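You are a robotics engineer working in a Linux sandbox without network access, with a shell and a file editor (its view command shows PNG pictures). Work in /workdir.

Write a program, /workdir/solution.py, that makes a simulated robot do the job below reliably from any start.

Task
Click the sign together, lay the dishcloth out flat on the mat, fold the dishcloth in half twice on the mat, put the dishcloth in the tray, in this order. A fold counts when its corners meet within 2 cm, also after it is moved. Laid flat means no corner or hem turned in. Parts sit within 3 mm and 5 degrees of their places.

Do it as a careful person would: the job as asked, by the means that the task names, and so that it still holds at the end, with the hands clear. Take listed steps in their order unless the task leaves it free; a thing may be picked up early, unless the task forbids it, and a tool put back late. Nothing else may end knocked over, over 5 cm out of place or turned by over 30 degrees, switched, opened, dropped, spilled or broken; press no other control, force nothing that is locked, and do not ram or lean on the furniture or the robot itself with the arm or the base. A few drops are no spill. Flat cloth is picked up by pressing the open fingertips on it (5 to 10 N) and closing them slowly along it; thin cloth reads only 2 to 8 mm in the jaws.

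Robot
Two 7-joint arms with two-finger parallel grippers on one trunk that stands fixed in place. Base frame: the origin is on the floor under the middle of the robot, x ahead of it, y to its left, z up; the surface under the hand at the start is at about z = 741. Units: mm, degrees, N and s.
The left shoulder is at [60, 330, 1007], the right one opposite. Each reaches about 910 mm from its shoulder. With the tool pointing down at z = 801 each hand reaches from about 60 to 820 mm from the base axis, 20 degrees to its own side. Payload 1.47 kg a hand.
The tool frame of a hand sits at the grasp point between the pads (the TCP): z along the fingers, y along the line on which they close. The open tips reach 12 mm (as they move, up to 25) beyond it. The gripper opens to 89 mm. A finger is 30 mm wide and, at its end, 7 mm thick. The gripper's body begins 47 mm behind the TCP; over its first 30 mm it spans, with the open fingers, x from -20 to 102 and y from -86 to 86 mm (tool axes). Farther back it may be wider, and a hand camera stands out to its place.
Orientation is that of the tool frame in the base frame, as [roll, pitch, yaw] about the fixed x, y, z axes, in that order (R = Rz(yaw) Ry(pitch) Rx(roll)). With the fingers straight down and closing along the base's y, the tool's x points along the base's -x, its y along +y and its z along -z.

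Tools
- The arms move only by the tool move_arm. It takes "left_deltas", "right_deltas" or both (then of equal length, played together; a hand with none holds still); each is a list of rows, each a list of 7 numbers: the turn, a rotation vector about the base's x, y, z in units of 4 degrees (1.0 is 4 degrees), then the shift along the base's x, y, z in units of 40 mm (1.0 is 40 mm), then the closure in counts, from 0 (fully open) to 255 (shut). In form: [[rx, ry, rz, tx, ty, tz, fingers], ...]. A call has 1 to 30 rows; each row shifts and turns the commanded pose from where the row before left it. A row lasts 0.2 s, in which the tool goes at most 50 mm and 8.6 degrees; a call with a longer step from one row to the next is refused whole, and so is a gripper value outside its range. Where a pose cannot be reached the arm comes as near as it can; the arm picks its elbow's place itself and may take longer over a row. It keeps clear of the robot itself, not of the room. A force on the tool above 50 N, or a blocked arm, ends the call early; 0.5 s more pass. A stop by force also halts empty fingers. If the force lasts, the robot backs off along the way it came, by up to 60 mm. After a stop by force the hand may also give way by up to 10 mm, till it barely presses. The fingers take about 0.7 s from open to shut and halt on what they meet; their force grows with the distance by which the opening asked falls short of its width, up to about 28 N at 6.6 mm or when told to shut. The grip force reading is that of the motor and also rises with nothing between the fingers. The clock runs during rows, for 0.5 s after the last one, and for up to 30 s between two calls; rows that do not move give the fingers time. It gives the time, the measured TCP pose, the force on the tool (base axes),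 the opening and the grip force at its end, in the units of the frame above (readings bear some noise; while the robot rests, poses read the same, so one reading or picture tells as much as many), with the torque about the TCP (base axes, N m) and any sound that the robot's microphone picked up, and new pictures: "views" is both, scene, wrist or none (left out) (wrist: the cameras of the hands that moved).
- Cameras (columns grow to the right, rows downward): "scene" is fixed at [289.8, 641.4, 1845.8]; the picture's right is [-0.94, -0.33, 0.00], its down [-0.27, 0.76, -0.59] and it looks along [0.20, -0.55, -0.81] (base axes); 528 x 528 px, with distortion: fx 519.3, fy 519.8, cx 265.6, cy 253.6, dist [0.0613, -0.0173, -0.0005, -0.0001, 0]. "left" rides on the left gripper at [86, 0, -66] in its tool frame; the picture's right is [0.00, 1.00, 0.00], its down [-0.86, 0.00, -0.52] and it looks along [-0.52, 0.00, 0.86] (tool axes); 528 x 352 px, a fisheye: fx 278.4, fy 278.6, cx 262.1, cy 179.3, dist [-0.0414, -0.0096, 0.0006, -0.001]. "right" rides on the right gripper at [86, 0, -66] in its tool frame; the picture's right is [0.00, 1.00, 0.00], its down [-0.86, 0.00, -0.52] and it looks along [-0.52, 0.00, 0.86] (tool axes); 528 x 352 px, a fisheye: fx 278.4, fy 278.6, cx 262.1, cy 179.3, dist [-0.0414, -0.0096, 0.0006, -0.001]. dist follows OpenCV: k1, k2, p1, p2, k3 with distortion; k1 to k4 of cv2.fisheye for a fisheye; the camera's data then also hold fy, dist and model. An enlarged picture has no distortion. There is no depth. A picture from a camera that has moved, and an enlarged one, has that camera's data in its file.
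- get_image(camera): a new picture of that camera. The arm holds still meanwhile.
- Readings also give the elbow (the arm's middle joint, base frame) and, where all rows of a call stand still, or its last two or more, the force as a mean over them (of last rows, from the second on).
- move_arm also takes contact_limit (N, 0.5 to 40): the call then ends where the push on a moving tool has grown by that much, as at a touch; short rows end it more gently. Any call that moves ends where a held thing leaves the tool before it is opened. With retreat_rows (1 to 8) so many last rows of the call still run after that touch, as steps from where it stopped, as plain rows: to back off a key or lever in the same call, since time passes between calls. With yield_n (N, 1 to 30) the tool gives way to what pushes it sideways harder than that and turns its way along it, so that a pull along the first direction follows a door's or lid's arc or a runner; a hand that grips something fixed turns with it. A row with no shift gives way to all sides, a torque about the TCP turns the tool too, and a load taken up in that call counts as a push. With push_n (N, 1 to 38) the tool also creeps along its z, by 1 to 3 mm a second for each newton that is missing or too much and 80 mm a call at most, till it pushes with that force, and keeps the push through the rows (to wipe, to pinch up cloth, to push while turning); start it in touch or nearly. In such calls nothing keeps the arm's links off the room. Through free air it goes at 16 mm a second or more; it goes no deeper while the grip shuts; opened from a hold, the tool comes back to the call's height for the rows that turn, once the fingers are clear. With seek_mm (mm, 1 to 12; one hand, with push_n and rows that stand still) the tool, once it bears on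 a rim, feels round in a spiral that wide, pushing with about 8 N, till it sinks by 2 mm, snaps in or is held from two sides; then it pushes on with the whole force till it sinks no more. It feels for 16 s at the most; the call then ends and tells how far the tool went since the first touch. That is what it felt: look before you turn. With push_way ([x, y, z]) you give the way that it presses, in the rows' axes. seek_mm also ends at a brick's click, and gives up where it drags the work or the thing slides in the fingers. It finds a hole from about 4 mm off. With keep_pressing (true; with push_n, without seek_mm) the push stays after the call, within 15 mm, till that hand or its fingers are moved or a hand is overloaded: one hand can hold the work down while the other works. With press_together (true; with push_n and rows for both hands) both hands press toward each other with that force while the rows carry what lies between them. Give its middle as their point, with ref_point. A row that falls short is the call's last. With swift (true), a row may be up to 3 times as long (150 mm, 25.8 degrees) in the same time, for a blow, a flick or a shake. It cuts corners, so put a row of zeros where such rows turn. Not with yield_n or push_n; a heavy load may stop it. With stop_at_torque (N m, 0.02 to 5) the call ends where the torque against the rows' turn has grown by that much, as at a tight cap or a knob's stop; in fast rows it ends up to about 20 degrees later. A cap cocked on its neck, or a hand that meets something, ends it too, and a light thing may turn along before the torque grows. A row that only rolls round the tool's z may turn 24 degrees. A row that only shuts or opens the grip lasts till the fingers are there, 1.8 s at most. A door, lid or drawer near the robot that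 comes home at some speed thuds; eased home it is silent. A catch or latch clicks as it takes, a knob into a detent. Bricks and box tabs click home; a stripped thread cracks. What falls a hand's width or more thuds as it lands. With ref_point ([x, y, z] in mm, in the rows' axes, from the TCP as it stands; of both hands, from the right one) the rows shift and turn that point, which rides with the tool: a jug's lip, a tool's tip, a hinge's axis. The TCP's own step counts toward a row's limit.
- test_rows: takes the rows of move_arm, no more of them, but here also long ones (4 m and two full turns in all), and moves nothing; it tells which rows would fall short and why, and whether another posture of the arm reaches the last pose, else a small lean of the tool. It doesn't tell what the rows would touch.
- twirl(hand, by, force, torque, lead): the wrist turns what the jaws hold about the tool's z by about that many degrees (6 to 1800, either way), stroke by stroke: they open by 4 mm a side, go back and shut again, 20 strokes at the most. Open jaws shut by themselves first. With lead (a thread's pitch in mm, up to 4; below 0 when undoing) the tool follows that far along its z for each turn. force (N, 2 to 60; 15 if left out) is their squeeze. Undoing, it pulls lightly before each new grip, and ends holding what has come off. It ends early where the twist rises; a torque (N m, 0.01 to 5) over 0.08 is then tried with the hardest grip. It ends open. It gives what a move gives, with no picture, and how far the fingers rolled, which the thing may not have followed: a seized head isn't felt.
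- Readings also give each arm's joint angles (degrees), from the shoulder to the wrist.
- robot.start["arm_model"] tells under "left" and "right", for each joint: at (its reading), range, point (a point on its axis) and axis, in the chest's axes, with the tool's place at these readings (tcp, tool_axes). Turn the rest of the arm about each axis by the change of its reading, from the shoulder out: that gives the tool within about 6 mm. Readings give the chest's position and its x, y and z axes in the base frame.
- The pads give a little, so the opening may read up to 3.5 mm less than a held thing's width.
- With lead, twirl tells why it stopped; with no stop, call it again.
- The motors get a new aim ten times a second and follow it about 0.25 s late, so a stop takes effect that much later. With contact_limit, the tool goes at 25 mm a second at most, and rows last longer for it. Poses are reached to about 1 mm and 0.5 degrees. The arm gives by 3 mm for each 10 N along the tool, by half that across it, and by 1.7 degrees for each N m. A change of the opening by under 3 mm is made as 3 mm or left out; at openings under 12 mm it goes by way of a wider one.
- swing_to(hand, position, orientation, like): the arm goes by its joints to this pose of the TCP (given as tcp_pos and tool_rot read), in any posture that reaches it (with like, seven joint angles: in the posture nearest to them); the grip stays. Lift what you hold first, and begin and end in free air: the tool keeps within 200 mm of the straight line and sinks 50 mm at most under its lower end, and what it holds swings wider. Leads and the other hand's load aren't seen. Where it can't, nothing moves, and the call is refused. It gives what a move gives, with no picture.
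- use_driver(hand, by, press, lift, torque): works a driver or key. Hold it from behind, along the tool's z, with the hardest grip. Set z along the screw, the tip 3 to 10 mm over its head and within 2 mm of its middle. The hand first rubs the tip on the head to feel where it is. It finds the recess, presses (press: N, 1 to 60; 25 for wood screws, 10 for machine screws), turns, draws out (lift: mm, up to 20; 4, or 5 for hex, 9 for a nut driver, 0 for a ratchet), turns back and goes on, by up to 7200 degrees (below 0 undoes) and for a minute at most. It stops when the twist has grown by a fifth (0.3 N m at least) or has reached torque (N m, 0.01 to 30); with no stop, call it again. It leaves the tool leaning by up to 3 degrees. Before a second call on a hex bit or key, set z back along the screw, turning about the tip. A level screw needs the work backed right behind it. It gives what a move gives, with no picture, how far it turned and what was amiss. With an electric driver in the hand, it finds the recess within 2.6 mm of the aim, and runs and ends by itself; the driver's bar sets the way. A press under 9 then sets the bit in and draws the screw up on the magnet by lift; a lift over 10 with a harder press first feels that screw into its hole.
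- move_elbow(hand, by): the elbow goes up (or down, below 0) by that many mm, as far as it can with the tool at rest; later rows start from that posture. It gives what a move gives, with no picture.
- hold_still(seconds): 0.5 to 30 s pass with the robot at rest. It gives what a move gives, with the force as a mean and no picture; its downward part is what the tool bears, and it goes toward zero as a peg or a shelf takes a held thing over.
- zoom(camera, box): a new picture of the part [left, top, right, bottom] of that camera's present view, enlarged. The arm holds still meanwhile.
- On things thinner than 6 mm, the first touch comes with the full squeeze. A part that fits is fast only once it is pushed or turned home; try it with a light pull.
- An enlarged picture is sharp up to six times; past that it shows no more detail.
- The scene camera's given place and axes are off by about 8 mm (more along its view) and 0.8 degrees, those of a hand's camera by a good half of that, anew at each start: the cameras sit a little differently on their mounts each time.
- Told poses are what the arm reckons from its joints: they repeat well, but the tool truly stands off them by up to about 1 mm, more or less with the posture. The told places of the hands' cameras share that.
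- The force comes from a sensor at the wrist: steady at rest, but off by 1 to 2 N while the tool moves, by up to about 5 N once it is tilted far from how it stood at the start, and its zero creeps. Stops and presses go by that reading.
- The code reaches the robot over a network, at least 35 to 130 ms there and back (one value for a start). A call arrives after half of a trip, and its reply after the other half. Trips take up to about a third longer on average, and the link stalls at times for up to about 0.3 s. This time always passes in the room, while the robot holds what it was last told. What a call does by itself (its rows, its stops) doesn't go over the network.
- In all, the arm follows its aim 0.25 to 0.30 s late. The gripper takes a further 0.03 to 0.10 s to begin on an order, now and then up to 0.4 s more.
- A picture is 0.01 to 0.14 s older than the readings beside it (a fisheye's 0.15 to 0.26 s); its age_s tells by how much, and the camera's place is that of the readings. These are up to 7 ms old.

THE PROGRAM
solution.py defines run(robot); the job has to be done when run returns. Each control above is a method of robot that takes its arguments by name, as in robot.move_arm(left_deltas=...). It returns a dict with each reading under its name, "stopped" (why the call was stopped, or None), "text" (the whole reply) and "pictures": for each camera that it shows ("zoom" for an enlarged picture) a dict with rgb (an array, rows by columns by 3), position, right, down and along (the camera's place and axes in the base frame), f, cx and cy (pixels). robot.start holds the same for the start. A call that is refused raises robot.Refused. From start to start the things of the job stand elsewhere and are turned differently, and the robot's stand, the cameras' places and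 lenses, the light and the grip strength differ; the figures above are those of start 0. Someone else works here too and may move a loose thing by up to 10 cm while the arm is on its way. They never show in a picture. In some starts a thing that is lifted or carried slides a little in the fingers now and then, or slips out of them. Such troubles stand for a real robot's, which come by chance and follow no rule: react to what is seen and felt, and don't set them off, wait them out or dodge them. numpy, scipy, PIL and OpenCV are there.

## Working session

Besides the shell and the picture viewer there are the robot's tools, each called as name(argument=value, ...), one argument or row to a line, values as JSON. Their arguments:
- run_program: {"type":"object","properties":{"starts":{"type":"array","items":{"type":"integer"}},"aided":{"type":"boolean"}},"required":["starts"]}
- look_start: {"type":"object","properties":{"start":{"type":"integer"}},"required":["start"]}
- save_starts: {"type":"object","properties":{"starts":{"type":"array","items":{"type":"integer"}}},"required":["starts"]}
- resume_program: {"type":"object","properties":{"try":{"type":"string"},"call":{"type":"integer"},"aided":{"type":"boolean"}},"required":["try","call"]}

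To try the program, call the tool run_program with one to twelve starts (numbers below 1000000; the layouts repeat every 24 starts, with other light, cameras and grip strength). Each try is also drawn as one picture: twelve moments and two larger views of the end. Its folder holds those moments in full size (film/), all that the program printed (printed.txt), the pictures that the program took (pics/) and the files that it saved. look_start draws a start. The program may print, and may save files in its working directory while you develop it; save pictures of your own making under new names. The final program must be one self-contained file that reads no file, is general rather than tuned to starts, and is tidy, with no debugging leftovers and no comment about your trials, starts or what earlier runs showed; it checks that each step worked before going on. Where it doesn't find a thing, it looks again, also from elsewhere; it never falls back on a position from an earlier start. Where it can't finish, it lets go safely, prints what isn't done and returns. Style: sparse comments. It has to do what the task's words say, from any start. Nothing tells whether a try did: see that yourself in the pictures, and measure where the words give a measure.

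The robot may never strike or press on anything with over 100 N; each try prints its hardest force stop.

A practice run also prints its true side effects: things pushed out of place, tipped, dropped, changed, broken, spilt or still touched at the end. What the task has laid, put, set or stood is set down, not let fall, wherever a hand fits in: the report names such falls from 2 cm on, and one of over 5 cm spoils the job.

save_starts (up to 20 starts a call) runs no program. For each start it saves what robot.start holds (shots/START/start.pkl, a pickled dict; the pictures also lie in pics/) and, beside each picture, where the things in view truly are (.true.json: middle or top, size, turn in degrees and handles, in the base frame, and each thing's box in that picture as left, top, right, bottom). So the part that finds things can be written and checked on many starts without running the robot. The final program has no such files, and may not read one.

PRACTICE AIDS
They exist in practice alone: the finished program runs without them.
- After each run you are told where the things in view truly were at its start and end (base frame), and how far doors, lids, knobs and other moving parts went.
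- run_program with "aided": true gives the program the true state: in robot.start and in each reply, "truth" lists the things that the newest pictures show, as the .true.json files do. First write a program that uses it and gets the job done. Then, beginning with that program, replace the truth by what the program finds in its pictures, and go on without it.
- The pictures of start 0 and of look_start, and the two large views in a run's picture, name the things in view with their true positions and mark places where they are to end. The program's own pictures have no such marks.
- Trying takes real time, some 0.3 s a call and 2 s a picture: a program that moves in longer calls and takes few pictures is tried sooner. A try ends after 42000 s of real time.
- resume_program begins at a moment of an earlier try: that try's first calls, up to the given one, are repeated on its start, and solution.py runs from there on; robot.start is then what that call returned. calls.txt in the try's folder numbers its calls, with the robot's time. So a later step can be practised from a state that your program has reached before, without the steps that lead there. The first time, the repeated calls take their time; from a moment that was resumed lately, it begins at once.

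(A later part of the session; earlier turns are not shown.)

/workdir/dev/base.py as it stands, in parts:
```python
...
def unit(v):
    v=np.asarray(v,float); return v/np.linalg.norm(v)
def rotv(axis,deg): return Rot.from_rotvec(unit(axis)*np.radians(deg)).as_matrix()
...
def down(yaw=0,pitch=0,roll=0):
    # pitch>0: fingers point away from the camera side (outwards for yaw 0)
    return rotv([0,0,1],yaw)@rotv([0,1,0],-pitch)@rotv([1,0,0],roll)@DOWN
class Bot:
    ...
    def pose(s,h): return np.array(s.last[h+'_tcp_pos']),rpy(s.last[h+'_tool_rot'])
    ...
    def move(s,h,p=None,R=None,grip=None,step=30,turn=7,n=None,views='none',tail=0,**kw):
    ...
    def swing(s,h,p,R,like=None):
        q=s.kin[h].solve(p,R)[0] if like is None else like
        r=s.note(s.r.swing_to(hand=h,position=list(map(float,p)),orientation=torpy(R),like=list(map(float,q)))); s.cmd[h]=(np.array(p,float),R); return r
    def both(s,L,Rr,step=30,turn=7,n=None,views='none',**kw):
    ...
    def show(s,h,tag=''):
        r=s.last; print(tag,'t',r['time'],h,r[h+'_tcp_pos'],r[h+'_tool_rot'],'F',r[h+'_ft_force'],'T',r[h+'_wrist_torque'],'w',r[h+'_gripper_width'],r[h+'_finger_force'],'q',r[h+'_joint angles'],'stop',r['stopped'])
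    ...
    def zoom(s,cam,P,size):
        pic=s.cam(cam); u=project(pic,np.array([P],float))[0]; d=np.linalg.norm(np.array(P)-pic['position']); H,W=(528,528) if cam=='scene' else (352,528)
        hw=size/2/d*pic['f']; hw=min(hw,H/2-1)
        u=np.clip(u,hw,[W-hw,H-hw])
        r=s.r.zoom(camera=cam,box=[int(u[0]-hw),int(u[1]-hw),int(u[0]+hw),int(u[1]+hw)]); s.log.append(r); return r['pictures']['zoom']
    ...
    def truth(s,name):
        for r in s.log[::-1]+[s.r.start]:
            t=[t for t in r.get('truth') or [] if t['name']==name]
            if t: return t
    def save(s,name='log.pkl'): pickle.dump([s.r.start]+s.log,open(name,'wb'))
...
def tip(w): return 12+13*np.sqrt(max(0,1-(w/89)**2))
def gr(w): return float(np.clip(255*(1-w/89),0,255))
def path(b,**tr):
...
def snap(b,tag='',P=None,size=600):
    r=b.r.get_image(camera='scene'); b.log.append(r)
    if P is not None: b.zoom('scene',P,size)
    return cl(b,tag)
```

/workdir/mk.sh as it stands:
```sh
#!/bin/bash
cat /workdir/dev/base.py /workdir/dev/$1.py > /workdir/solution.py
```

run_program(
  starts=[0,12],
  aided=true,
)

```text
start 0: the program ran to its end; ended at 24 s after 15 calls; force stops 0; side effects: none; picture: runs/006_start0/film.png
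truly, at the start (base frame, mm): card frame middle [678.0, -317.0, 769.0], turned -164.0 degrees; offer card middle [693.0, 149.0, 778.0], turned -87.0 degrees; header clip middle [689.0, 272.0, 755.0], turned 82.0 degrees; sign post middle [685.0, -209.0, 749.0], turned 176.0 degrees; sign post middle [670.0, -111.0, 749.0], turned 98.0 degrees; dishcloth middle [458.0, 253.0, 739.0], its own corners [[316.0, 462.0, 741.0], [273.0, 199.0, 674.0], [592.0, 52.0, 742.0], [691.0, 315.0, 741.0]], 100% lying open; mat top [490.0, -100.0, 741.0], turned -90.0 degrees; show tray top [545.0, -543.0, 744.0], turned -80.0 degrees
truly, at the end (base frame, mm): card frame middle [678.0, -317.0, 769.0], turned -164.0 degrees; offer card middle [693.0, 149.0, 778.0], turned -87.0 degrees; header clip middle [689.0, 272.0, 755.0], turned 82.0 degrees; sign post middle [685.0, -209.0, 749.0], turned 176.0 degrees; sign post middle [670.0, -111.0, 749.0], turned 98.0 degrees; dishcloth middle [486.0, 44.0, 742.0], its own corners [[256.0, 34.0, 707.0], [384.0, -160.0, 742.0], [685.0, 49.0, 741.0], [563.0, 270.0, 741.0]], 95% lying open; mat top [490.0, -100.0, 741.0], turned -90.0 degrees; show tray top [545.0, -543.0, 744.0], turned -80.0 degrees; tray middle [545.0, -543.0, 771.0], turned -80.0 degrees; card block middle [691.0, 149.0, 750.0], turned -87.0 degrees
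start t 8.2 cloth [[316, 462, 741], [273, 199, 674], [592, 52, 742], [691, 315, 741]] 1.0 744.0 w 89.0 89.0 {}
 t 14.3 right [299.0, 213.1, 752.1] [-179.5, 0.0, -90.1] F [1.4, -1.2, 5.0] T [-0.01, -0.15, -0.06] w 89.6 1.3 q [63.8, 39.8, 2.9, 97.7, -3.4, 42.4, 158.8] stop None
 t 17.3 right [365.5, 63.2, 753.9] [179.6, 0.2, -74.9] F [-2.1, 2.2, 7.8] T [-0.15, 0.21, -0.07] w 89.6 2.4 q [47.2, 25.7, 4.8, 122.0, -3.1, 32.6, 129.0] stop None
half t 17.3 cloth [[262, 289, 715], [291, 20, 741], [675, 48, 741], [650, 328, 741]] 1.0 754.0 w 89.0 89.6 {}
 t 20.5 right [442.2, -92.5, 754.5] [-180.0, 0.0, -59.9] F [-0.4, 2.0, 5.9] T [-0.08, 0.05, 0.02] w 89.3 1.2 q [28.1, 18.9, 3.6, 133.1, -2.6, 28.0, 93.7] stop None
drag t 24.1 cloth [[256, 34, 707], [384, -160, 742], [685, 49, 741], [563, 270, 741]] 0.95 764.0 w 89.0 89.0 {}

start 12: the program ran to its end; ended at 22 s after 15 calls; force stops 0; side effects: none; picture: runs/006_start12/film.png
truly, at the start (base frame, mm): card frame middle [670.0, -179.0, 768.0], turned 164.0 degrees; offer card middle [667.0, 197.0, 778.0], turned -78.0 degrees; header clip middle [578.0, 326.0, 755.0], turned 92.0 degrees; sign post middle [657.0, -271.0, 749.0], turned -3.0 degrees; sign post middle [686.0, -101.0, 749.0], turned -130.0 degrees; dishcloth middle [389.0, 295.0, 738.0], its own corners [[229.0, 465.0, 707.0], [228.0, 188.0, 672.0], [565.0, 133.0, 742.0], [595.0, 389.0, 745.0]], 91% lying open; mat top [440.0, -50.0, 741.0], turned -90.0 degrees; show tray top [509.0, -455.0, 744.0], turned -94.0 degrees; card block middle [665.0, 196.0, 750.0], turned -78.0 degrees; sign foot middle [665.0, 50.0, 752.0], turned -90.0 degrees; tray middle [509.0, -455.0, 771.0], turned -94.0 degrees
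truly, at the end (base frame, mm): card frame middle [670.0, -179.0, 768.0], turned 164.0 degrees; offer card middle [667.0, 197.0, 778.0], turned -78.0 degrees; header clip middle [578.0, 326.0, 755.0], turned 92.0 degrees; sign post middle [657.0, -271.0, 749.0], turned -3.0 degrees; sign post middle [686.0, -101.0, 749.0], turned -130.0 degrees; dishcloth middle [428.0, 114.0, 741.0], its own corners [[206.0, 97.0, 693.0], [349.0, -112.0, 742.0], [665.0, 129.0, 741.0], [493.0, 346.0, 741.0]], 100% lying open; mat top [440.0, -50.0, 741.0], turned -90.0 degrees; show tray top [509.0, -455.0, 744.0], turned -94.0 degrees; tray middle [509.0, -455.0, 771.0], turned -94.0 degrees; card block middle [665.0, 196.0, 750.0], turned -78.0 degrees
start t 7.8 cloth [[229, 465, 707], [228, 188, 672], [565, 133, 742], [595, 389, 745]] 0.91 776.0 w 88.7 88.7 {}
 t 13.7 right [240.0, 208.6, 752.0] [-179.5, 0.1, -90.2] F [1.0, -0.9, 5.0] T [-0.04, -0.21, -0.03] w 89.8 1.2 q [66.0, 35.9, 6.2, 104.8, -6.4, 39.3, 166.1] stop None
 t 16.3 right [312.6, 87.2, 752.8] [179.6, 0.3, -74.9] F [-1.1, 2.2, 6.8] T [-0.08, 0.18, -0.04] w 90.4 3.7 q [50.0, 24.6, 8.5, 124.5, -5.8, 31.5, 137.5] stop None
half t 16.3 cloth [[225, 293, 665], [247, 42, 742], [626, 153, 741], [538, 417, 741]] 0.96 758.0 w 88.7 90.4 {}
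 t 19.1 right [390.5, -40.9, 754.2] [-179.9, -0.1, -60.0] F [-1.0, 1.8, 6.1] T [-0.05, 0.03, 0.02] w 89.8 1.2 q [33.1, 17.7, 7.7, 135.5, -5.5, 27.0, 105.2] stop None
drag t 22.3 cloth [[206, 97, 693], [349, -112, 742], [665, 129, 741], [493, 346, 741]] 1.0 749.0 w 88.7 88.7 {}
```

```bash
cd /workdir; cat > tmp/mont.py <<'E'
import sys,os
from PIL import Image
out=sys.argv[1]; n=int(sys.argv[2]); fs=sys.argv[3:]
ims=[Image.open(f).convert('RGB') for f in fs]
w=max(i.width for i in ims);h=max(i.height for i in ims)
im=Image.new('RGB',(w*n,h*((len(ims)+n-1)//n)))
for k,i in enumerate(ims): im.paste(i,(w*(k%n),h*(k//n)))
W=int(os.environ.get('W',1200))
if im.width>W: im=im.resize((W,im.height*W//im.width),Image.LANCZOS)
im.save(out)
E
python3 tmp/mont.py tmp/a.png 3 runs/006_start0/pics/*zoom*.png runs/006_start12/pics/*zoom*.png
```

```text
(no output)
```

View /workdir/tmp/a.png

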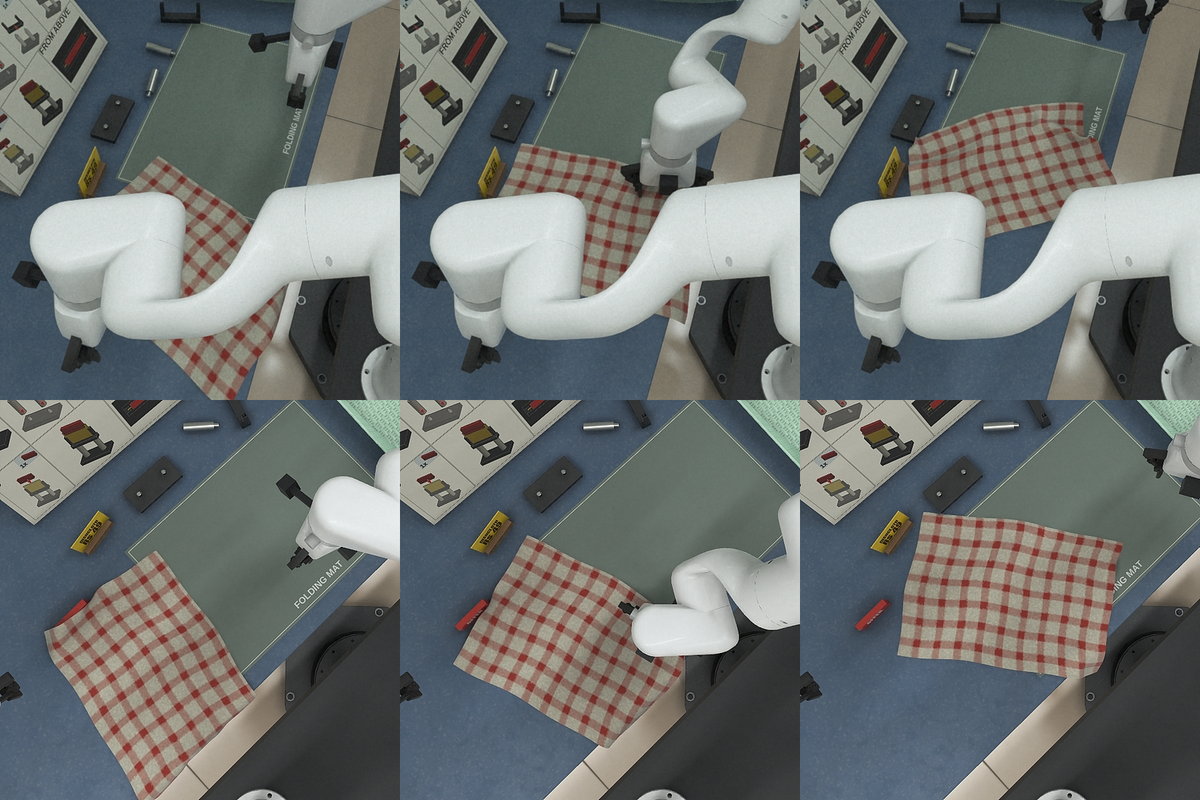

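```bash
cd /workdir; cat > dev/e4.py <<'E'
def rz(a): return np.array([[np.cos(np.radians(a)),-np.sin(np.radians(a))],[np.sin(np.radians(a)),np.cos(np.radians(a))]])
def slide(b,pts,R,pivot,ang,shift,w=45,F=6,step=14):
    g=gr(w); hs=list(pts)
    for h in hs: b.move(h,[*pts[h],830],R[h],grip=g)
    path(b,**{h:[([*pts[h],741+tip(w)+z],None,g) for z in (40,15,4)] for h in hs})
    path(b,**{h:[(None,None,g)]*5 for h in hs},push_n=F)
    for h in hs: b.show(h)
    n=int(max(np.linalg.norm(shift)+abs(np.radians(ang))*np.linalg.norm(pts[h]-pivot) for h in hs)/step)+1
    for k in range(0,n,30):
        tr={h:[([*(pivot+shift*t+rz(ang*t)@(pts[h]-pivot)),b.cmd[h][0][2]],rotv([0,0,1],ang*t)@R[h],g) for t in np.arange(k+1,min(n,k+30)+1)/n] for h in hs}
        path(b,**tr,push_n=F)
        for h in hs: b.show(h)
    path(b,**{h:[(b.cmd[h][0]+[0,0,z],None,g) for z in (10,30,60,90,120)] for h in hs})
def run(robot):
    b=Bot(robot)
    M=np.array(b.truth('mat')[0]['top'])
    b.swing('right',[350,-100,900],down(180)); b.swing('left',[450,450,1000],down(180))
    C=snap(b,'start')
    e=unit((C[2]-C[1])[:2]); nrm=np.array([-e[1],e[0]]); a0=np.degrees(np.arctan2(e[1],e[0]))
    s=min(360,(C[2,0]+nrm[0]*30-(M[0]-215+45))/e[0])
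    pts={'right':C[2,:2]-e*s+nrm*30,'left':C[2,:2]-e*50+nrm*30}
    R={'right':down(90+a0),'left':down(-90+a0)}
    for h in R: b.swing(h,[*pts[h],900],R[h])
    slide(b,pts,R,C[2,:2],90-a0,M[:2]+[141,200]-C[2,:2])
    b.both(([300,550,1000],None,0),([300,-500,1000],None,0))
    C=snap(b,'slid',M,700); print(C-M)
E
./mk.sh e4
```

```text
(no output)
```

run_program(
  starts=[12,7,19,20],
  aided=true,
)

```text
start 12: the program ran to its end; ended at 35 s after 15 calls; force stops 0; side effects: none; picture: runs/007_start12/film.png
truly, at the start (base frame, mm): card frame middle [670.0, -179.0, 768.0], turned 164.0 degrees; offer card middle [667.0, 197.0, 778.0], turned -78.0 degrees; header clip middle [578.0, 326.0, 755.0], turned 92.0 degrees; sign post middle [657.0, -271.0, 749.0], turned -3.0 degrees; sign post middle [686.0, -101.0, 749.0], turned -130.0 degrees; dishcloth middle [389.0, 295.0, 738.0], its own corners [[229.0, 465.0, 707.0], [228.0, 188.0, 672.0], [565.0, 133.0, 742.0], [595.0, 389.0, 745.0]], 91% lying open; mat top [440.0, -50.0, 741.0], turned -90.0 degrees; show tray top [509.0, -455.0, 744.0], turned -94.0 degrees; card block middle [665.0, 196.0, 750.0], turned -78.0 degrees; sign foot middle [665.0, 50.0, 752.0], turned -90.0 degrees; tray middle [509.0, -455.0, 771.0], turned -94.0 degrees
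truly, at the end (base frame, mm): card frame middle [670.0, -179.0, 768.0], turned 164.0 degrees; offer card middle [667.0, 197.0, 778.0], turned -78.0 degrees; header clip middle [578.0, 326.0, 755.0], turned 92.0 degrees; sign post middle [657.0, -271.0, 749.0], turned -3.0 degrees; sign post middle [686.0, -101.0, 749.0], turned -130.0 degrees; dishcloth middle [442.0, -45.0, 742.0], its own corners [[292.0, -247.0, 742.0], [573.0, -251.0, 742.0], [584.0, 148.0, 742.0], [306.0, 155.0, 742.0]], 100% lying open; mat top [440.0, -50.0, 741.0], turned -90.0 degrees; show tray top [509.0, -455.0, 744.0], turned -94.0 degrees; tray middle [509.0, -455.0, 771.0], turned -94.0 degrees
start t 7.7 cloth [[229, 465, 707], [228, 188, 672], [565, 133, 742], [595, 389, 745]] 0.91 776.0 w 88.7 88.7 {}
 t 19.4 right [270.4, 212.4, 764.6] [-179.8, 0.2, -99.3] F [-0.2, -1.5, 6.4] T [-0.11, 0.08, 0.0] w 45.6 0.6 q [72.6, 36.6, -4.3, 100.9, 3.6, 42.4, 165.8] stop None
 t 19.4 left [521.1, 170.7, 766.0] [179.7, -0.1, 80.8] F [-1.0, 1.1, 5.6] T [-0.03, 0.03, -0.01] w 45.6 0.1 q [16.4, 22.3, 2.6, 124.9, -2.1, 32.5, 101.4] stop None
 t 26.2 right [422.2, -117.5, 765.8] [180.0, 0.0, -24.8] F [-1.6, 1.0, 6.2] T [-0.02, -0.01, 0.0] w 45.6 0.8 q [33.3, 13.1, -2.8, 139.4, 1.4, 27.6, 54.1] stop None
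 t 26.2 left [529.7, 112.6, 766.1] [179.9, 0.0, 154.9] F [-1.1, 1.0, 5.9] T [0.07, 0.04, 0.02] w 45.6 1.2 q [35.4, 27.2, -10.7, 117.4, 8.2, 36.1, 174.1] stop None
 t 28.8 right [550.9, -153.7, 765.9] [-179.9, -0.3, -0.1] F [-1.6, -0.2, 6.2] T [-0.1, 0.03, -0.01] w 45.6 0.9 q [20.2, 27.2, -0.4, 116.8, 0.3, 35.6, 19.7] stop None
 t 28.8 left [550.7, 100.5, 766.0] [179.9, 0.3, 179.9] F [-1.4, 0.3, 5.6] T [0.02, 0.04, 0.01] w 45.6 0.1 q [69.4, 43.4, -49.3, 109.1, 43.8, 48.3, 176.7] stop None
slid t 34.9 cloth [[292, -247, 742], [573, -251, 742], [584, 148, 742], [306, 155, 742]] 1.0 744.0 w 88.7 88.4 {}
[[-148. -197.    1.]
 [ 133. -201.    1.]
 [ 144.  198.    1.]
 [-134.  205.    1.]]

start 7: the program crashed; ended at 25 s after 11 calls; force stops 0; side effects: show towel is still touched; picture: runs/007_start7/film.png
truly, at the start (base frame, mm): card frame middle [712.0, -244.0, 768.0], turned 175.0 degrees; offer card middle [581.0, 219.0, 778.0], turned -60.0 degrees; header clip middle [592.0, 334.0, 755.0], turned -137.0 degrees; sign post middle [651.0, -147.0, 749.0], turned -98.0 degrees; sign post middle [597.0, -94.0, 749.0], turned 95.0 degrees; dishcloth middle [361.0, 337.0, 739.0], its own corners [[212.0, 542.0, 741.0], [173.0, 276.0, 679.0], [502.0, 141.0, 742.0], [592.0, 407.0, 741.0]], 100% lying open; mat top [390.0, -50.0, 741.0], turned -90.0 degrees; show tray top [499.0, -434.0, 744.0], turned -95.0 degrees; tray middle [499.0, -434.0, 771.0], turned -95.0 degrees; card block middle [579.0, 218.0, 750.0], turned -60.0 degrees; sign foot middle [615.0, 50.0, 752.0], turned -90.0 degrees; leaflet middle [812.0, 90.0, 873.0], turned -90.0 degrees
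truly, at the end (base frame, mm): card frame middle [712.0, -244.0, 768.0], turned 175.0 degrees; offer card middle [581.0, 219.0, 778.0], turned -60.0 degrees; header clip middle [585.0, 335.0, 755.0], turned -145.0 degrees; sign post middle [651.0, -147.0, 749.0], turned -98.0 degrees; sign post middle [597.0, -94.0, 749.0], turned 95.0 degrees; dishcloth middle [286.0, 173.0, 728.0], its own corners [[190.0, 201.0, 583.0], [181.0, -34.0, 709.0], [513.0, 143.0, 742.0], [379.0, 390.0, 741.0]], 83% lying open; mat top [390.0, -50.0, 741.0], turned -90.0 degrees; show tray top [499.0, -434.0, 744.0], turned -95.0 degrees; card block middle [579.0, 218.0, 750.0], turned -60.0 degrees; sign foot middle [615.0, 50.0, 752.0], turned -90.0 degrees; leaflet middle [812.0, 90.0, 873.0], turned -90.0 degrees
start t 7.8 cloth [[212, 542, 741], [173, 276, 679], [502, 141, 742], [592, 407, 741]] 1.0 744.0 w 88.9 88.9 {}
 t 20.5 right [220.0, 290.7, 764.6] [-179.9, 0.3, -112.5] F [-0.4, -2.1, 6.9] T [0.0, 0.02, 0.01] w 44.9 0.8 q [68.6, 47.5, 9.4, 82.2, -9.1, 50.8, -166.9] stop None
 t 20.5 left [467.6, 187.7, 766.0] [179.7, -0.1, 67.6] F [-0.8, 1.1, 6.0] T [0.01, -0.01, -0.02] w 45.5 0.4 q [12.5, 14.6, 6.4, 137.3, -3.6, 27.9, 89.5] stop None
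 t 25.1 right [214.7, 37.6, 764.9] [-179.7, 0.5, -65.0] F [-0.1, 0.5, 7.9] T [0.05, -0.1, 0.01] w 45.1 1.2 q [-16.6, 70.3, 85.1, 137.3, -80.1, 71.9, -176.6] stop None
 t 25.1 left [455.8, 150.1, 766.4] [179.8, 0.2, 115.4] F [-0.9, 0.4, 4.3] T [-0.01, 0.03, -0.02] w 45.5 0.1 q [24.6, 14.9, -0.2, 136.5, 0.0, 28.3, 139.8] stop None
Traceback (most recent call last):
  File "solution.py", line 172, in run
    slide(b,pts,R,C[2,:2],90-a0,M[:2]+[141,200]-C[2,:2])
    ~~~~~^^^^^^^^^^^^^^^^^^^^^^^^^^^^^^^^^^^^^^^^^^^^^^^
  File "solution.py", line 159, in slide
    path(b,**tr,push_n=F)
    ~~~~^^^^^^^^^^^^^^^^^
  File "solution.py", line 131, in path
    r=b.note(b.r.move_arm(**{h+'_deltas':v[i:i+30] for h,v in rows.items()},views=views if i+30>=n else 'none',**kw))
             ~~~~~~~~~~~~^^^^^^^^^^^^^^^^^^^^^^^^^^^^^^^^^^^^^^^^^^^^^^^^^^^^^^^^^^^^^^^^^^^^^^^^^^^^^^^^^^^^^^^^^^^
Refused: row 1 steps farther than a row can; nothing moved

start 19: the program ran to its end; ended at 35 s after 15 calls; force stops 0; side effects: none; picture: runs/007_start19/film.png
truly, at the start (base frame, mm): card frame middle [669.0, -75.0, 768.0], turned -85.0 degrees; offer card middle [709.0, 313.0, 778.0], turned -87.0 degrees; header clip middle [718.0, 443.0, 755.0], turned -23.0 degrees; sign post middle [704.0, 47.0, 749.0], turned 46.0 degrees; sign post middle [780.0, -97.0, 749.0], turned -25.0 degrees; dishcloth middle [473.0, 459.0, 740.0], its own corners [[259.0, 562.0, 708.0], [298.0, 286.0, 741.0], [694.0, 361.0, 741.0], [638.0, 637.0, 741.0]], 100% lying open; mat top [490.0, 50.0, 741.0], turned -90.0 degrees; show tray top [551.0, -321.0, 744.0], turned -99.0 degrees; tray middle [551.0, -321.0, 771.0], turned -99.0 degrees
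truly, at the end (base frame, mm): card frame middle [669.0, -75.0, 768.0], turned -85.0 degrees; offer card middle [709.0, 313.0, 778.0], turned -87.0 degrees; header clip middle [718.0, 443.0, 755.0], turned -23.0 degrees; sign post middle [704.0, 47.0, 749.0], turned 46.0 degrees; sign post middle [780.0, -97.0, 749.0], turned -25.0 degrees; dishcloth middle [492.0, 56.0, 742.0], its own corners [[340.0, -145.0, 742.0], [618.0, -148.0, 742.0], [635.0, 246.0, 742.0], [358.0, 257.0, 742.0]], 100% lying open; mat top [490.0, 50.0, 741.0], turned -90.0 degrees; show tray top [551.0, -321.0, 744.0], turned -99.0 degrees; tray middle [551.0, -321.0, 771.0], turned -99.0 degrees
start t 6.5 cloth [[259, 562, 708], [298, 286, 741], [694, 361, 741], [638, 637, 741]] 1.0 744.0 w 88.9 88.9 {}
 t 18.1 right [334.7, 324.3, 764.9] [-179.9, 0.1, -79.2] F [-0.2, -0.6, 7.0] T [-0.15, 0.07, 0.01] w 45.6 0.9 q [68.7, 65.7, -3.2, 48.3, 3.2, 65.9, 145.3] stop None
 t 18.1 left [640.3, 380.9, 765.4] [179.9, 0.0, 100.5] F [-1.6, 0.1, 6.3] T [-0.06, 0.09, -0.01] w 45.6 0.0 q [-4.6, 36.7, -0.5, 100.6, 0.4, 42.6, 95.3] stop None
 t 25.3 right [465.2, -20.5, 765.6] [-179.3, -0.4, -26.4] F [-1.4, 1.7, 6.9] T [0.16, -0.09, 0.04] w 45.6 1.3 q [34.9, 25.3, 2.5, 120.2, -2.0, 33.7, 65.2] stop None
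 t 25.3 left [603.8, 256.5, 765.8] [179.8, 0.5, 153.8] F [0.4, 0.7, 6.6] T [0.01, -0.05, -0.02] w 45.2 0.2 q [17.5, 31.6, -10.5, 110.1, 8.8, 38.6, 155.5] stop None
 t 28.9 right [601.1, -111.6, 765.6] [-179.5, -0.4, -0.1] F [-0.9, 1.0, 5.8] T [0.08, -0.05, 0.02] w 45.6 0.7 q [17.2, 36.7, 5.3, 100.8, -4.3, 42.1, 24.7] stop None
 t 28.9 left [601.0, 199.6, 766.0] [-180.0, 0.3, 179.8] F [-0.2, 0.4, 5.5] T [0.07, 0.01, -0.01] w 44.9 0.7 q [40.5, 36.6, -29.5, 107.1, 25.5, 42.7, 176.6] stop None
slid t 34.8 cloth [[340, -145, 742], [618, -148, 742], [635, 246, 742], [358, 257, 742]] 1.0 746.0 w 88.9 88.5 {}
[[-150. -195.    1.]
 [ 128. -198.    1.]
 [ 145.  196.    1.]
 [-132.  207.    1.]]

start 20: the program ran to its end; ended at 36 s after 15 calls; force stops 0; side effects: none; picture: runs/007_start20/film.png
truly, at the start (base frame, mm): card frame middle [681.0, -186.0, 768.0], turned -6.0 degrees; offer card middle [641.0, 204.0, 778.0], turned -94.0 degrees; header clip middle [622.0, 384.0, 755.0], turned 91.0 degrees; sign post middle [790.0, -135.0, 749.0], turned 11.0 degrees; sign post middle [662.0, -80.0, 749.0], turned 113.0 degrees; dishcloth middle [410.0, 331.0, 740.0], its own corners [[216.0, 466.0, 708.0], [216.0, 185.0, 727.0], [615.0, 202.0, 741.0], [599.0, 483.0, 741.0]], 100% lying open; mat top [440.0, -50.0, 741.0], turned -90.0 degrees; show tray top [522.0, -482.0, 744.0], turned -93.0 degrees; sign foot middle [665.0, 50.0, 752.0], turned -90.0 degrees; card block middle [639.0, 204.0, 750.0], turned -94.0 degrees; tray middle [522.0, -482.0, 771.0], turned -93.0 degrees
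truly, at the end (base frame, mm): card frame middle [681.0, -186.0, 768.0], turned -6.0 degrees; offer card middle [641.0, 204.0, 778.0], turned -94.0 degrees; header clip middle [622.0, 384.0, 755.0], turned 91.0 degrees; sign post middle [790.0, -135.0, 749.0], turned 11.0 degrees; sign post middle [662.0, -80.0, 749.0], turned 113.0 degrees; dishcloth middle [443.0, -47.0, 742.0], its own corners [[296.0, -252.0, 742.0], [576.0, -246.0, 742.0], [583.0, 147.0, 742.0], [305.0, 150.0, 742.0]], 100% lying open; mat top [440.0, -50.0, 741.0], turned -90.0 degrees; show tray top [522.0, -482.0, 744.0], turned -93.0 degrees; tray middle [522.0, -482.0, 771.0], turned -93.0 degrees
start t 8.1 cloth [[216, 466, 708], [216, 185, 727], [615, 202, 741], [599, 483, 741]] 1.0 744.0 w 88.7 88.7 {}
 t 19.8 right [270.2, 218.5, 765.2] [-179.9, 0.2, -87.5] F [-0.9, -0.2, 5.7] T [-0.1, -0.02, 0.01] w 45.5 1.3 q [70.1, 37.4, -1.2, 99.4, 1.0, 43.0, 155.9] stop None
 t 19.8 left [564.6, 230.1, 765.1] [180.0, 0.0, 92.4] F [-1.9, 0.3, 6.8] T [-0.03, 0.09, -0.02] w 45.2 1.3 q [10.3, 26.3, 0.9, 118.4, -0.7, 35.3, 104.1] stop None
 t 26.4 right [410.9, -128.1, 766.0] [-179.8, 0.0, -26.3] F [-1.7, 1.6, 6.3] T [-0.06, -0.01, -0.01] w 45.2 1.2 q [31.5, 10.8, -1.6, 142.8, 0.9, 26.2, 55.4] stop None
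 t 26.4 left [543.2, 134.7, 765.8] [179.8, 0.2, 153.5] F [-0.5, 1.1, 6.6] T [0.11, -0.07, -0.01] w 44.8 0.8 q [31.7, 27.6, -9.9, 116.7, 7.4, 36.1, 170.4] stop None
 t 29.6 right [551.1, -194.7, 766.2] [-179.8, -0.1, 0.1] F [-2.2, 1.1, 5.4] T [-0.06, -0.05, 0.0] w 45.2 1.3 q [15.7, 25.5, -0.3, 119.6, 0.5, 34.8, 14.8] stop None
 t 29.6 left [550.2, 99.8, 765.8] [180.0, 0.5, -179.9] F [-1.1, 0.1, 5.4] T [0.14, 0.0, -0.02] w 44.8 0.8 q [69.7, 43.4, -49.5, 109.2, 44.2, 48.2, 176.7] stop None
slid t 35.4 cloth [[296, -252, 742], [576, -246, 742], [583, 147, 742], [305, 150, 742]] 1.0 745.0 w 88.4 88.4 {}
[[-144. -202.    1.]
 [ 136. -196.    1.]
 [ 143.  197.    1.]
 [-135.  200.    1.]]
```

```bash
cd /workdir; cat runs/007_start12/calls.txt | tail -4; cat > dev/e5.py <<'E'
def pinch2(b,P,R,w,d,F=6,n=8):
    # P: hand -> xy of the middle of the open fingers; d: hand -> shift during closing
    g=gr(w); hs=list(P)
    path(b,**{h:[([*P[h],741+tip(w)+z],R[h],g) for z in (40,15,5)] for h in hs})
    path(b,**{h:[(None,None,g)]*5+[(b.cmd[h][0]+np.r_[d[h],0]*(i+1)/n,None,g+(255-g)*(i+1)/n) for i in range(n)]+[(None,None,255)]*2 for h in hs},push_n=F)
    for h in hs: print('pinch',h,b.last[h+'_tcp_pos'],b.last[h+'_ft_force'],'w',b.last[h+'_gripper_width'])
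def run(robot):
    b=Bot(robot)
    C=snap(b,'start'); M=np.array(b.truth('mat')[0]['top'])
    NR,FR,FL,NL=C[:,:2]
    w=30
    ex=unit(FR-NR+FL-NL); ey=unit(FL-FR)
    P={'right':FR-ex*(w/2+2)+ey*20,'left':FL-ex*(w/2+2)-ey*20}
    R={'right':down(90),'left':down(-90)}
    for h in R: b.swing(h,[*P[h],850],R[h])
    pinch2(b,P,R,w,{h:-ex*w/2 for h in P})
    T={'right':NR+ey*20+ex*25,'left':NL-ey*20+ex*25}
    S={h:b.cmd[h][0] for h in P}
    N=24
    def pt(h,t):
        a=(1-np.cos(np.pi*t))/2
        return [*(S[h][:2]+(T[h]-S[h][:2])*a),766+6*t+85*np.sin(np.pi*t)]
    path(b,**{h:[(pt(h,(i+1)/N),None,255) for i in range(0,12)] for h in P})
    snap(b,'mid',M,600); b.zoom('left',b.pose('left')[0]-[0,0,20],150)
    path(b,**{h:[(pt(h,(i+1)/N),None,255) for i in range(12,N)] for h in P})
    snap(b,'end',M,600); b.zoom('left',b.pose('left')[0]-[0,0,20],150)
    path(b,**{h:[(None,None,gr(x)) for x in (10,20,30,45,60,60)] for h in P})
    snap(b,'open'); b.zoom('left',b.pose('left')[0]-[0,0,20],150)
    path(b,**{h:[(b.cmd[h][0]+[0,0,z],None,None) for z in (10,25,50,80,110)] for h in P})
    b.both(([300,550,1000],None,0),([300,-500,1000],None,0))
    C=snap(b,'done',M,600); print(C[1]-C[0],C[2]-C[3])
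E
./mk.sh e5
```

```text
12 30.6 s move_arm
13 34.9 s move_arm
14 35.0 s get_image
15 35.1 s zoom
```

resume_program(
  try="007_start12",
  call=15,
  aided=true,
)

```text
start 12: the program ran to its end; ended at 62 s after 22 calls; force stops 0; side effects: none; picture: runs/008_start12/film.png
truly, at the start (base frame, mm): card frame middle [670.0, -179.0, 768.0], turned 164.0 degrees; offer card middle [667.0, 197.0, 778.0], turned -78.0 degrees; header clip middle [578.0, 326.0, 755.0], turned 92.0 degrees; sign post middle [657.0, -271.0, 749.0], turned -3.0 degrees; sign post middle [686.0, -101.0, 749.0], turned -130.0 degrees; dishcloth middle [389.0, 295.0, 738.0], its own corners [[229.0, 465.0, 707.0], [228.0, 188.0, 672.0], [565.0, 133.0, 742.0], [595.0, 389.0, 745.0]], 91% lying open; mat top [440.0, -50.0, 741.0], turned -90.0 degrees; show tray top [509.0, -455.0, 744.0], turned -94.0 degrees; card block middle [665.0, 196.0, 750.0], turned -78.0 degrees; sign foot middle [665.0, 50.0, 752.0], turned -90.0 degrees; tray middle [509.0, -455.0, 771.0], turned -94.0 degrees
truly, at the end (base frame, mm): card frame middle [670.0, -179.0, 768.0], turned 164.0 degrees; offer card middle [667.0, 197.0, 778.0], turned -78.0 degrees; header clip middle [578.0, 326.0, 755.0], turned 92.0 degrees; sign post middle [657.0, -271.0, 749.0], turned -3.0 degrees; sign post middle [686.0, -101.0, 749.0], turned -130.0 degrees; dishcloth middle [443.0, -44.0, 742.0], its own corners [[297.0, -250.0, 742.0], [575.0, -243.0, 742.0], [580.0, 150.0, 742.0], [304.0, 152.0, 742.0]], 100% lying open; mat top [440.0, -50.0, 741.0], turned -90.0 degrees; show tray top [509.0, -455.0, 744.0], turned -94.0 degrees; tray middle [509.0, -455.0, 771.0], turned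 -94.0 degrees
start t 35.1 cloth [[292, -247, 742], [573, -251, 742], [584, 148, 742], [306, 155, 742]] 1.0 744.0 w 88.7 88.4 {}
pinch right [543.9, -230.2, 766.8] [1.7, 0.6, 5.9] w 0.0
pinch left [554.0, 128.1, 767.1] [1.8, -0.6, 5.3] w 0.0
mid t 50.1 cloth [[299, -250, 742], [576, -243, 742], [580, 148, 742], [306, 153, 742]] 1.0 747.0 w 0.0 0.0 {}
end t 53.5 cloth [[299, -250, 742], [576, -243, 742], [580, 148, 742], [306, 153, 742]] 1.0 747.0 w 0.0 0.0 {}
open t 56.6 cloth [[297, -250, 742], [575, -243, 742], [580, 150, 742], [304, 152, 742]] 1.0 743.0 w 59.5 59.5 {}
done t 62.0 cloth [[297, -250, 742], [575, -243, 742], [580, 150, 742], [304, 152, 742]] 1.0 743.0 w 88.7 88.7 {}
[278.   7.   0.] [276.  -2.   0.]
```

```bash
cd /workdir; cat >> dev/base.py <<'E'
def pinch2(b,P,R,w,d,F=6,n=8,z=741):
    g=gr(w); hs=list(P)
    for h in hs:
        if np.linalg.norm(b.cmd[h][0][:2]-P[h])>30 or not np.allclose(b.cmd[h][1],R[h],atol=.05): b.move(h,np.r_[P[h],z]-R[h][:,2]*(tip(w)+50),R[h],grip=g)
    path(b,**{h:[(np.r_[P[h],z]-R[h][:,2]*(tip(w)+k),R[h],g) for k in (40,15,5)] for h in hs})
    path(b,**{h:[(None,None,g)]*5+[(b.cmd[h][0]+np.r_[d[h],0]*(i+1)/n,None,g+(255-g)*(i+1)/n) for i in range(n)]+[(None,None,255)]*2 for h in hs},push_n=F)
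    for h in hs: print('pinch',h,b.last[h+'_tcp_pos'],b.last[h+'_ft_force'],'w',b.last[h+'_gripper_width'])
E
cat > dev/e6.py <<'E'
def run(robot):
    b=Bot(robot)
    C=snap(b,'start'); M=np.array(b.truth('mat')[0]['top'])
    h='right'
    b.swing(h,[540,-200,850],down(90))
    for w,inset,sh,F,n in [(30,10,0,6,8),(40,10,0,6,8),(40,2,0,6,10),(40,10,1,6,10),(50,-6,0,6,10),(24,10,0,6,8),(30,10,0,9,14),(30,4,0,9,14)]:
        C=snap(b,'cfg %s'%((w,inset,sh,F,n),))
        NR,FR,FL,NL=C[:,:2]; ex=unit(FR-NR+FL-NL); ey=unit(FL-FR)
        P={h:FR-ex*(w/2+inset)+ey*20}
        pinch2(b,P,{h:down(90)},w,{h:-ex*w/2*sh},F=F,n=n)
        b.zoom(h,b.pose(h)[0]-[0,0,20],90)
        p=b.cmd[h][0]
        path(b,**{h:[(p+[0,0,z],None,255) for z in (10,20,20)]}); print('  lifted w',b.last[h+'_gripper_width'])
        b.zoom(h,b.pose(h)[0]-[0,0,20],90)
        path(b,**{h:[(p+[0,0,z],None,255) for z in (10,3)]+[(None,None,gr(x)) for x in (15,30,50,60,60)]+[(p+[0,0,z],None,None) for z in (20,50)]})
    snap(b,'done',M,600)
E
./mk.sh e6
```

```text
(no output)
```

resume_program(
  try="007_start12",
  call=15,
  aided=true,
)

```text
start 12: the program ran to its end; ended at 144 s after 63 calls; force stops 0; side effects: none; picture: runs/009_start12/film.png
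truly, at the start (base frame, mm): card frame middle [670.0, -179.0, 768.0], turned 164.0 degrees; offer card middle [667.0, 197.0, 778.0], turned -78.0 degrees; header clip middle [578.0, 326.0, 755.0], turned 92.0 degrees; sign post middle [657.0, -271.0, 749.0], turned -3.0 degrees; sign post middle [686.0, -101.0, 749.0], turned -130.0 degrees; dishcloth middle [389.0, 295.0, 738.0], its own corners [[229.0, 465.0, 707.0], [228.0, 188.0, 672.0], [565.0, 133.0, 742.0], [595.0, 389.0, 745.0]], 91% lying open; mat top [440.0, -50.0, 741.0], turned -90.0 degrees; show tray top [509.0, -455.0, 744.0], turned -94.0 degrees; card block middle [665.0, 196.0, 750.0], turned -78.0 degrees; sign foot middle [665.0, 50.0, 752.0], turned -90.0 degrees; tray middle [509.0, -455.0, 771.0], turned -94.0 degrees
truly, at the end (base frame, mm): card frame middle [670.0, -179.0, 768.0], turned 164.0 degrees; offer card middle [667.0, 197.0, 778.0], turned -78.0 degrees; header clip middle [578.0, 326.0, 755.0], turned 92.0 degrees; sign post middle [657.0, -271.0, 749.0], turned -3.0 degrees; sign post middle [686.0, -101.0, 749.0], turned -130.0 degrees; dishcloth middle [489.0, -76.0, 742.0], its own corners [[389.0, -307.0, 741.0], [644.0, -239.0, 741.0], [588.0, 142.0, 742.0], [312.0, 88.0, 742.0]], 100% lying open; mat top [440.0, -50.0, 741.0], turned -90.0 degrees; tray middle [509.0, -455.0, 771.0], turned -94.0 degrees; sign foot middle [665.0, 50.0, 752.0], turned -90.0 degrees; leaflet middle [857.0, 59.0, 873.0], turned -91.0 degrees; card block middle [665.0, 196.0, 750.0], turned -78.0 degrees; stock carton middle [870.0, -570.0, 795.0], turned -90.0 degrees
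start t 35.1 cloth [[292, -247, 742], [573, -251, 742], [584, 148, 742], [306, 155, 742]] 1.0 744.0 w 88.7 88.4 {}
cfg (30, 10, 0, 6, 8) t 38.4 cloth [[292, -247, 742], [573, -251, 742], [584, 148, 742], [306, 155, 742]] 1.0 744.0 w 88.7 88.4 {}
pinch right [549.7, -230.1, 766.8] [-1.0, 0.8, 6.0] w 0.0
  lifted w 0.0
cfg (40, 10, 0, 6, 8) t 54.3 cloth [[303, -254, 742], [580, -248, 742], [584, 149, 742], [303, 149, 742]] 1.0 744.0 w 88.7 59.5 {}
pinch right [549.5, -228.4, 767.1] [-0.7, 0.5, 5.8] w 2.4
  lifted w 2.4
cfg (40, 2, 0, 6, 10) t 65.3 cloth [[319, -264, 742], [589, -249, 742], [584, 149, 742], [303, 136, 742]] 1.0 750.0 w 88.7 60.5 {}
pinch right [567.1, -230.5, 766.6] [-0.1, -0.3, 7.3] w 0.0
  lifted w 0.0
cfg (40, 10, 1, 6, 10) t 80.2 cloth [[328, -273, 742], [600, -252, 742], [586, 145, 742], [306, 129, 742]] 1.0 747.0 w 88.7 59.5 {}
pinch right [549.9, -235.0, 767.0] [1.0, -0.1, 6.6] w 2.4
  lifted w 2.4
cfg (50, -6, 0, 6, 10) t 90.1 cloth [[317, -267, 742], [588, -255, 742], [587, 142, 742], [307, 130, 742]] 1.0 749.0 w 88.7 60.5 {}
pinch right [568.4, -235.5, 767.3] [0.2, -0.3, 5.2] w 3.7
  lifted w 3.7
cfg (24, 10, 0, 6, 8) t 106.5 cloth [[324, -273, 742], [573, -249, 742], [588, 141, 742], [307, 127, 742]] 1.0 754.0 w 88.7 59.5 {}
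pinch right [552.0, -230.6, 767.3] [-0.3, -0.9, 7.0] w 0.0
  lifted w 0.0
cfg (30, 10, 0, 9, 14) t 116.8 cloth [[338, -281, 742], [600, -247, 744], [587, 143, 742], [306, 121, 742]] 1.0 752.0 w 88.7 59.2 {}
pinch right [575.6, -229.5, 767.2] [0.6, -0.8, 8.2] w 1.7
  lifted w 0.0
cfg (30, 4, 0, 9, 14) t 133.2 cloth [[360, -292, 742], [620, -243, 741], [585, 146, 742], [306, 108, 742]] 1.0 750.0 w 88.7 59.5 {}
STOP stopped in row 17 (right hand): the held thing left the tool; the commanded pose is now the measured one
pinch right [600.0, -226.1, 768.0] [0.1, 0.1, 1.8] w 5.1
  lifted w 0.0
done t 143.4 cloth [[389, -307, 741], [644, -239, 741], [588, 142, 742], [312, 88, 742]] 1.0 758.0 w 88.7 59.8 {}
```

```bash
cd /workdir; ls runs/009_start12/pics/*zoom*.png | wc -l; W=1400 python3 tmp/mont.py tmp/a.png 6 $(ls runs/009_start12/pics/*zoom*.png | tail -17)
```

```text
18
```

View /workdir/tmp/a.png

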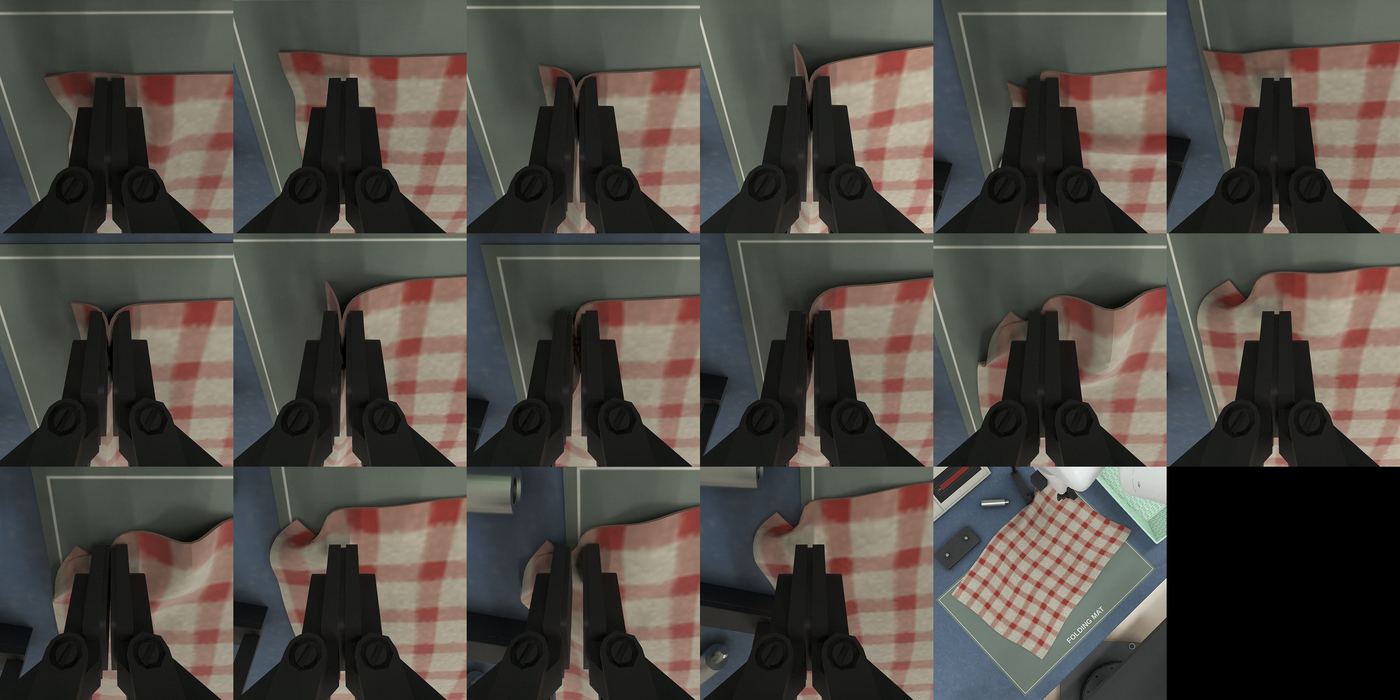

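```bash
cd /workdir; cat > dev/e5.py <<'E'
def run(robot):
    b=Bot(robot)
    C=snap(b,'start'); M=np.array(b.truth('mat')[0]['top'])
    NR,FR,FL,NL=C[:,:2]
    w=44; inset=10; tilt=35
    ex=unit(FR-NR+FL-NL); ey=unit(FL-FR)
    P={'right':FR-ex*(w/2+inset)+ey*20,'left':FL-ex*(w/2+inset)-ey*20}
    R={'right':down(90),'left':down(-90)}
    for h in R: b.swing(h,[*P[h],850],R[h])
    pinch2(b,P,R,w,{h:-ex*w/2 for h in P})
    T={'right':NR+ey*20+ex*50,'left':NL-ey*20+ex*50}
    S={h:b.cmd[h][0] for h in P}
    N=24; TL={'right':tilt,'left':0}
    def pt(h,t):
        a=(1-np.cos(np.pi*t))/2
        Q=rotv([0,1,0],-TL[h]*t)@R[h]
        return np.array([*(S[h][:2]+(T[h]-S[h][:2])*a),742+10*t+70*np.sin(np.pi*t)])-Q[:,2]*25,Q,255
    path(b,**{h:[pt(h,(i+1)/N) for i in range(0,N)] for h in P})
    snap(b,'end')
    for h in P: b.zoom(h,b.pose(h)[0]-[0,0,20],130)
    path(b,**{h:[(b.cmd[h][0]+[0,0,z],None,gr(x)) for x,z in ((10,0),(20,2),(30,5),(40,9),(50,14),(50,20))] for h in P})
    snap(b,'open')
    for h in P: b.zoom(h,b.pose(h)[0]-[0,0,20],130)
    path(b,**{h:[(b.cmd[h][0]+[0,0,z],None,None) for z in (10,25,50,80,110)] for h in P})
    b.both(([300,550,1000],None,0),([300,-500,1000],None,0))
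    C=snap(b,'done',M,600); print(C[1]-C[0],C[2]-C[3])
E
./mk.sh e5
```

```text
(no output)
```

resume_program(
  try="007_start12",
  call=15,
  aided=true,
)

```text
start 12: the program ran to its end; ended at 61 s after 20 calls; force stops 0; side effects: none; picture: runs/010_start12/film.png
truly, at the start (base frame, mm): card frame middle [670.0, -179.0, 768.0], turned 164.0 degrees; offer card middle [667.0, 197.0, 778.0], turned -78.0 degrees; header clip middle [578.0, 326.0, 755.0], turned 92.0 degrees; sign post middle [657.0, -271.0, 749.0], turned -3.0 degrees; sign post middle [686.0, -101.0, 749.0], turned -130.0 degrees; dishcloth middle [389.0, 295.0, 738.0], its own corners [[229.0, 465.0, 707.0], [228.0, 188.0, 672.0], [565.0, 133.0, 742.0], [595.0, 389.0, 745.0]], 91% lying open; mat top [440.0, -50.0, 741.0], turned -90.0 degrees; show tray top [509.0, -455.0, 744.0], turned -94.0 degrees; card block middle [665.0, 196.0, 750.0], turned -78.0 degrees; sign foot middle [665.0, 50.0, 752.0], turned -90.0 degrees; tray middle [509.0, -455.0, 771.0], turned -94.0 degrees
truly, at the end (base frame, mm): card frame middle [670.0, -179.0, 768.0], turned 164.0 degrees; offer card middle [667.0, 197.0, 778.0], turned -78.0 degrees; header clip middle [578.0, 326.0, 755.0], turned 92.0 degrees; sign post middle [657.0, -271.0, 749.0], turned -3.0 degrees; sign post middle [686.0, -101.0, 749.0], turned -130.0 degrees; dishcloth middle [362.0, -46.0, 745.0], its own corners [[280.0, -246.0, 742.0], [338.0, -246.0, 746.0], [367.0, 152.0, 745.0], [313.0, 153.0, 742.0]], 46% lying open; mat top [440.0, -50.0, 741.0], turned -90.0 degrees; show tray top [509.0, -455.0, 744.0], turned -94.0 degrees; tray middle [509.0, -455.0, 771.0], turned -94.0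 degrees; card block middle [665.0, 196.0, 750.0], turned -78.0 degrees; sign foot middle [665.0, 50.0, 752.0], turned -90.0 degrees
start t 35.1 cloth [[292, -247, 742], [573, -251, 742], [584, 148, 742], [306, 155, 742]] 1.0 744.0 w 88.7 88.4 {}
pinch right [522.7, -229.0, 767.1] [1.9, -0.1, 5.9] w 2.4
pinch left [532.0, 128.9, 767.3] [1.8, -0.1, 5.8] w 3.1
end t 53.4 cloth [[299, -249, 742], [357, -247, 745], [366, 153, 744], [309, 154, 742]] 0.47 771.0 w 3.7 2.4 {}
open t 56.6 cloth [[280, -246, 742], [344, -245, 746], [367, 152, 745], [313, 153, 742]] 0.46 766.0 w 50.0 50.0 {}
done t 60.8 cloth [[280, -246, 742], [338, -246, 746], [367, 152, 745], [313, 153, 742]] 0.46 762.0 w 88.7 88.7 {}
[58.  0.  4.] [54. -1.  3.]
```

```bash
cd /workdir; cat > lastz.sh <<'E'
#!/bin/bash
# lastz.sh N cols
R=$(ls -d runs/* | sort | tail -1); python3 tmp/mont.py tmp/a.png $2 $(ls $R/pics/*zoom*.png | tail -$1); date
E
chmod +x lastz.sh; ./lastz.sh 5 3
```

```text
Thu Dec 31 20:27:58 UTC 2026
```

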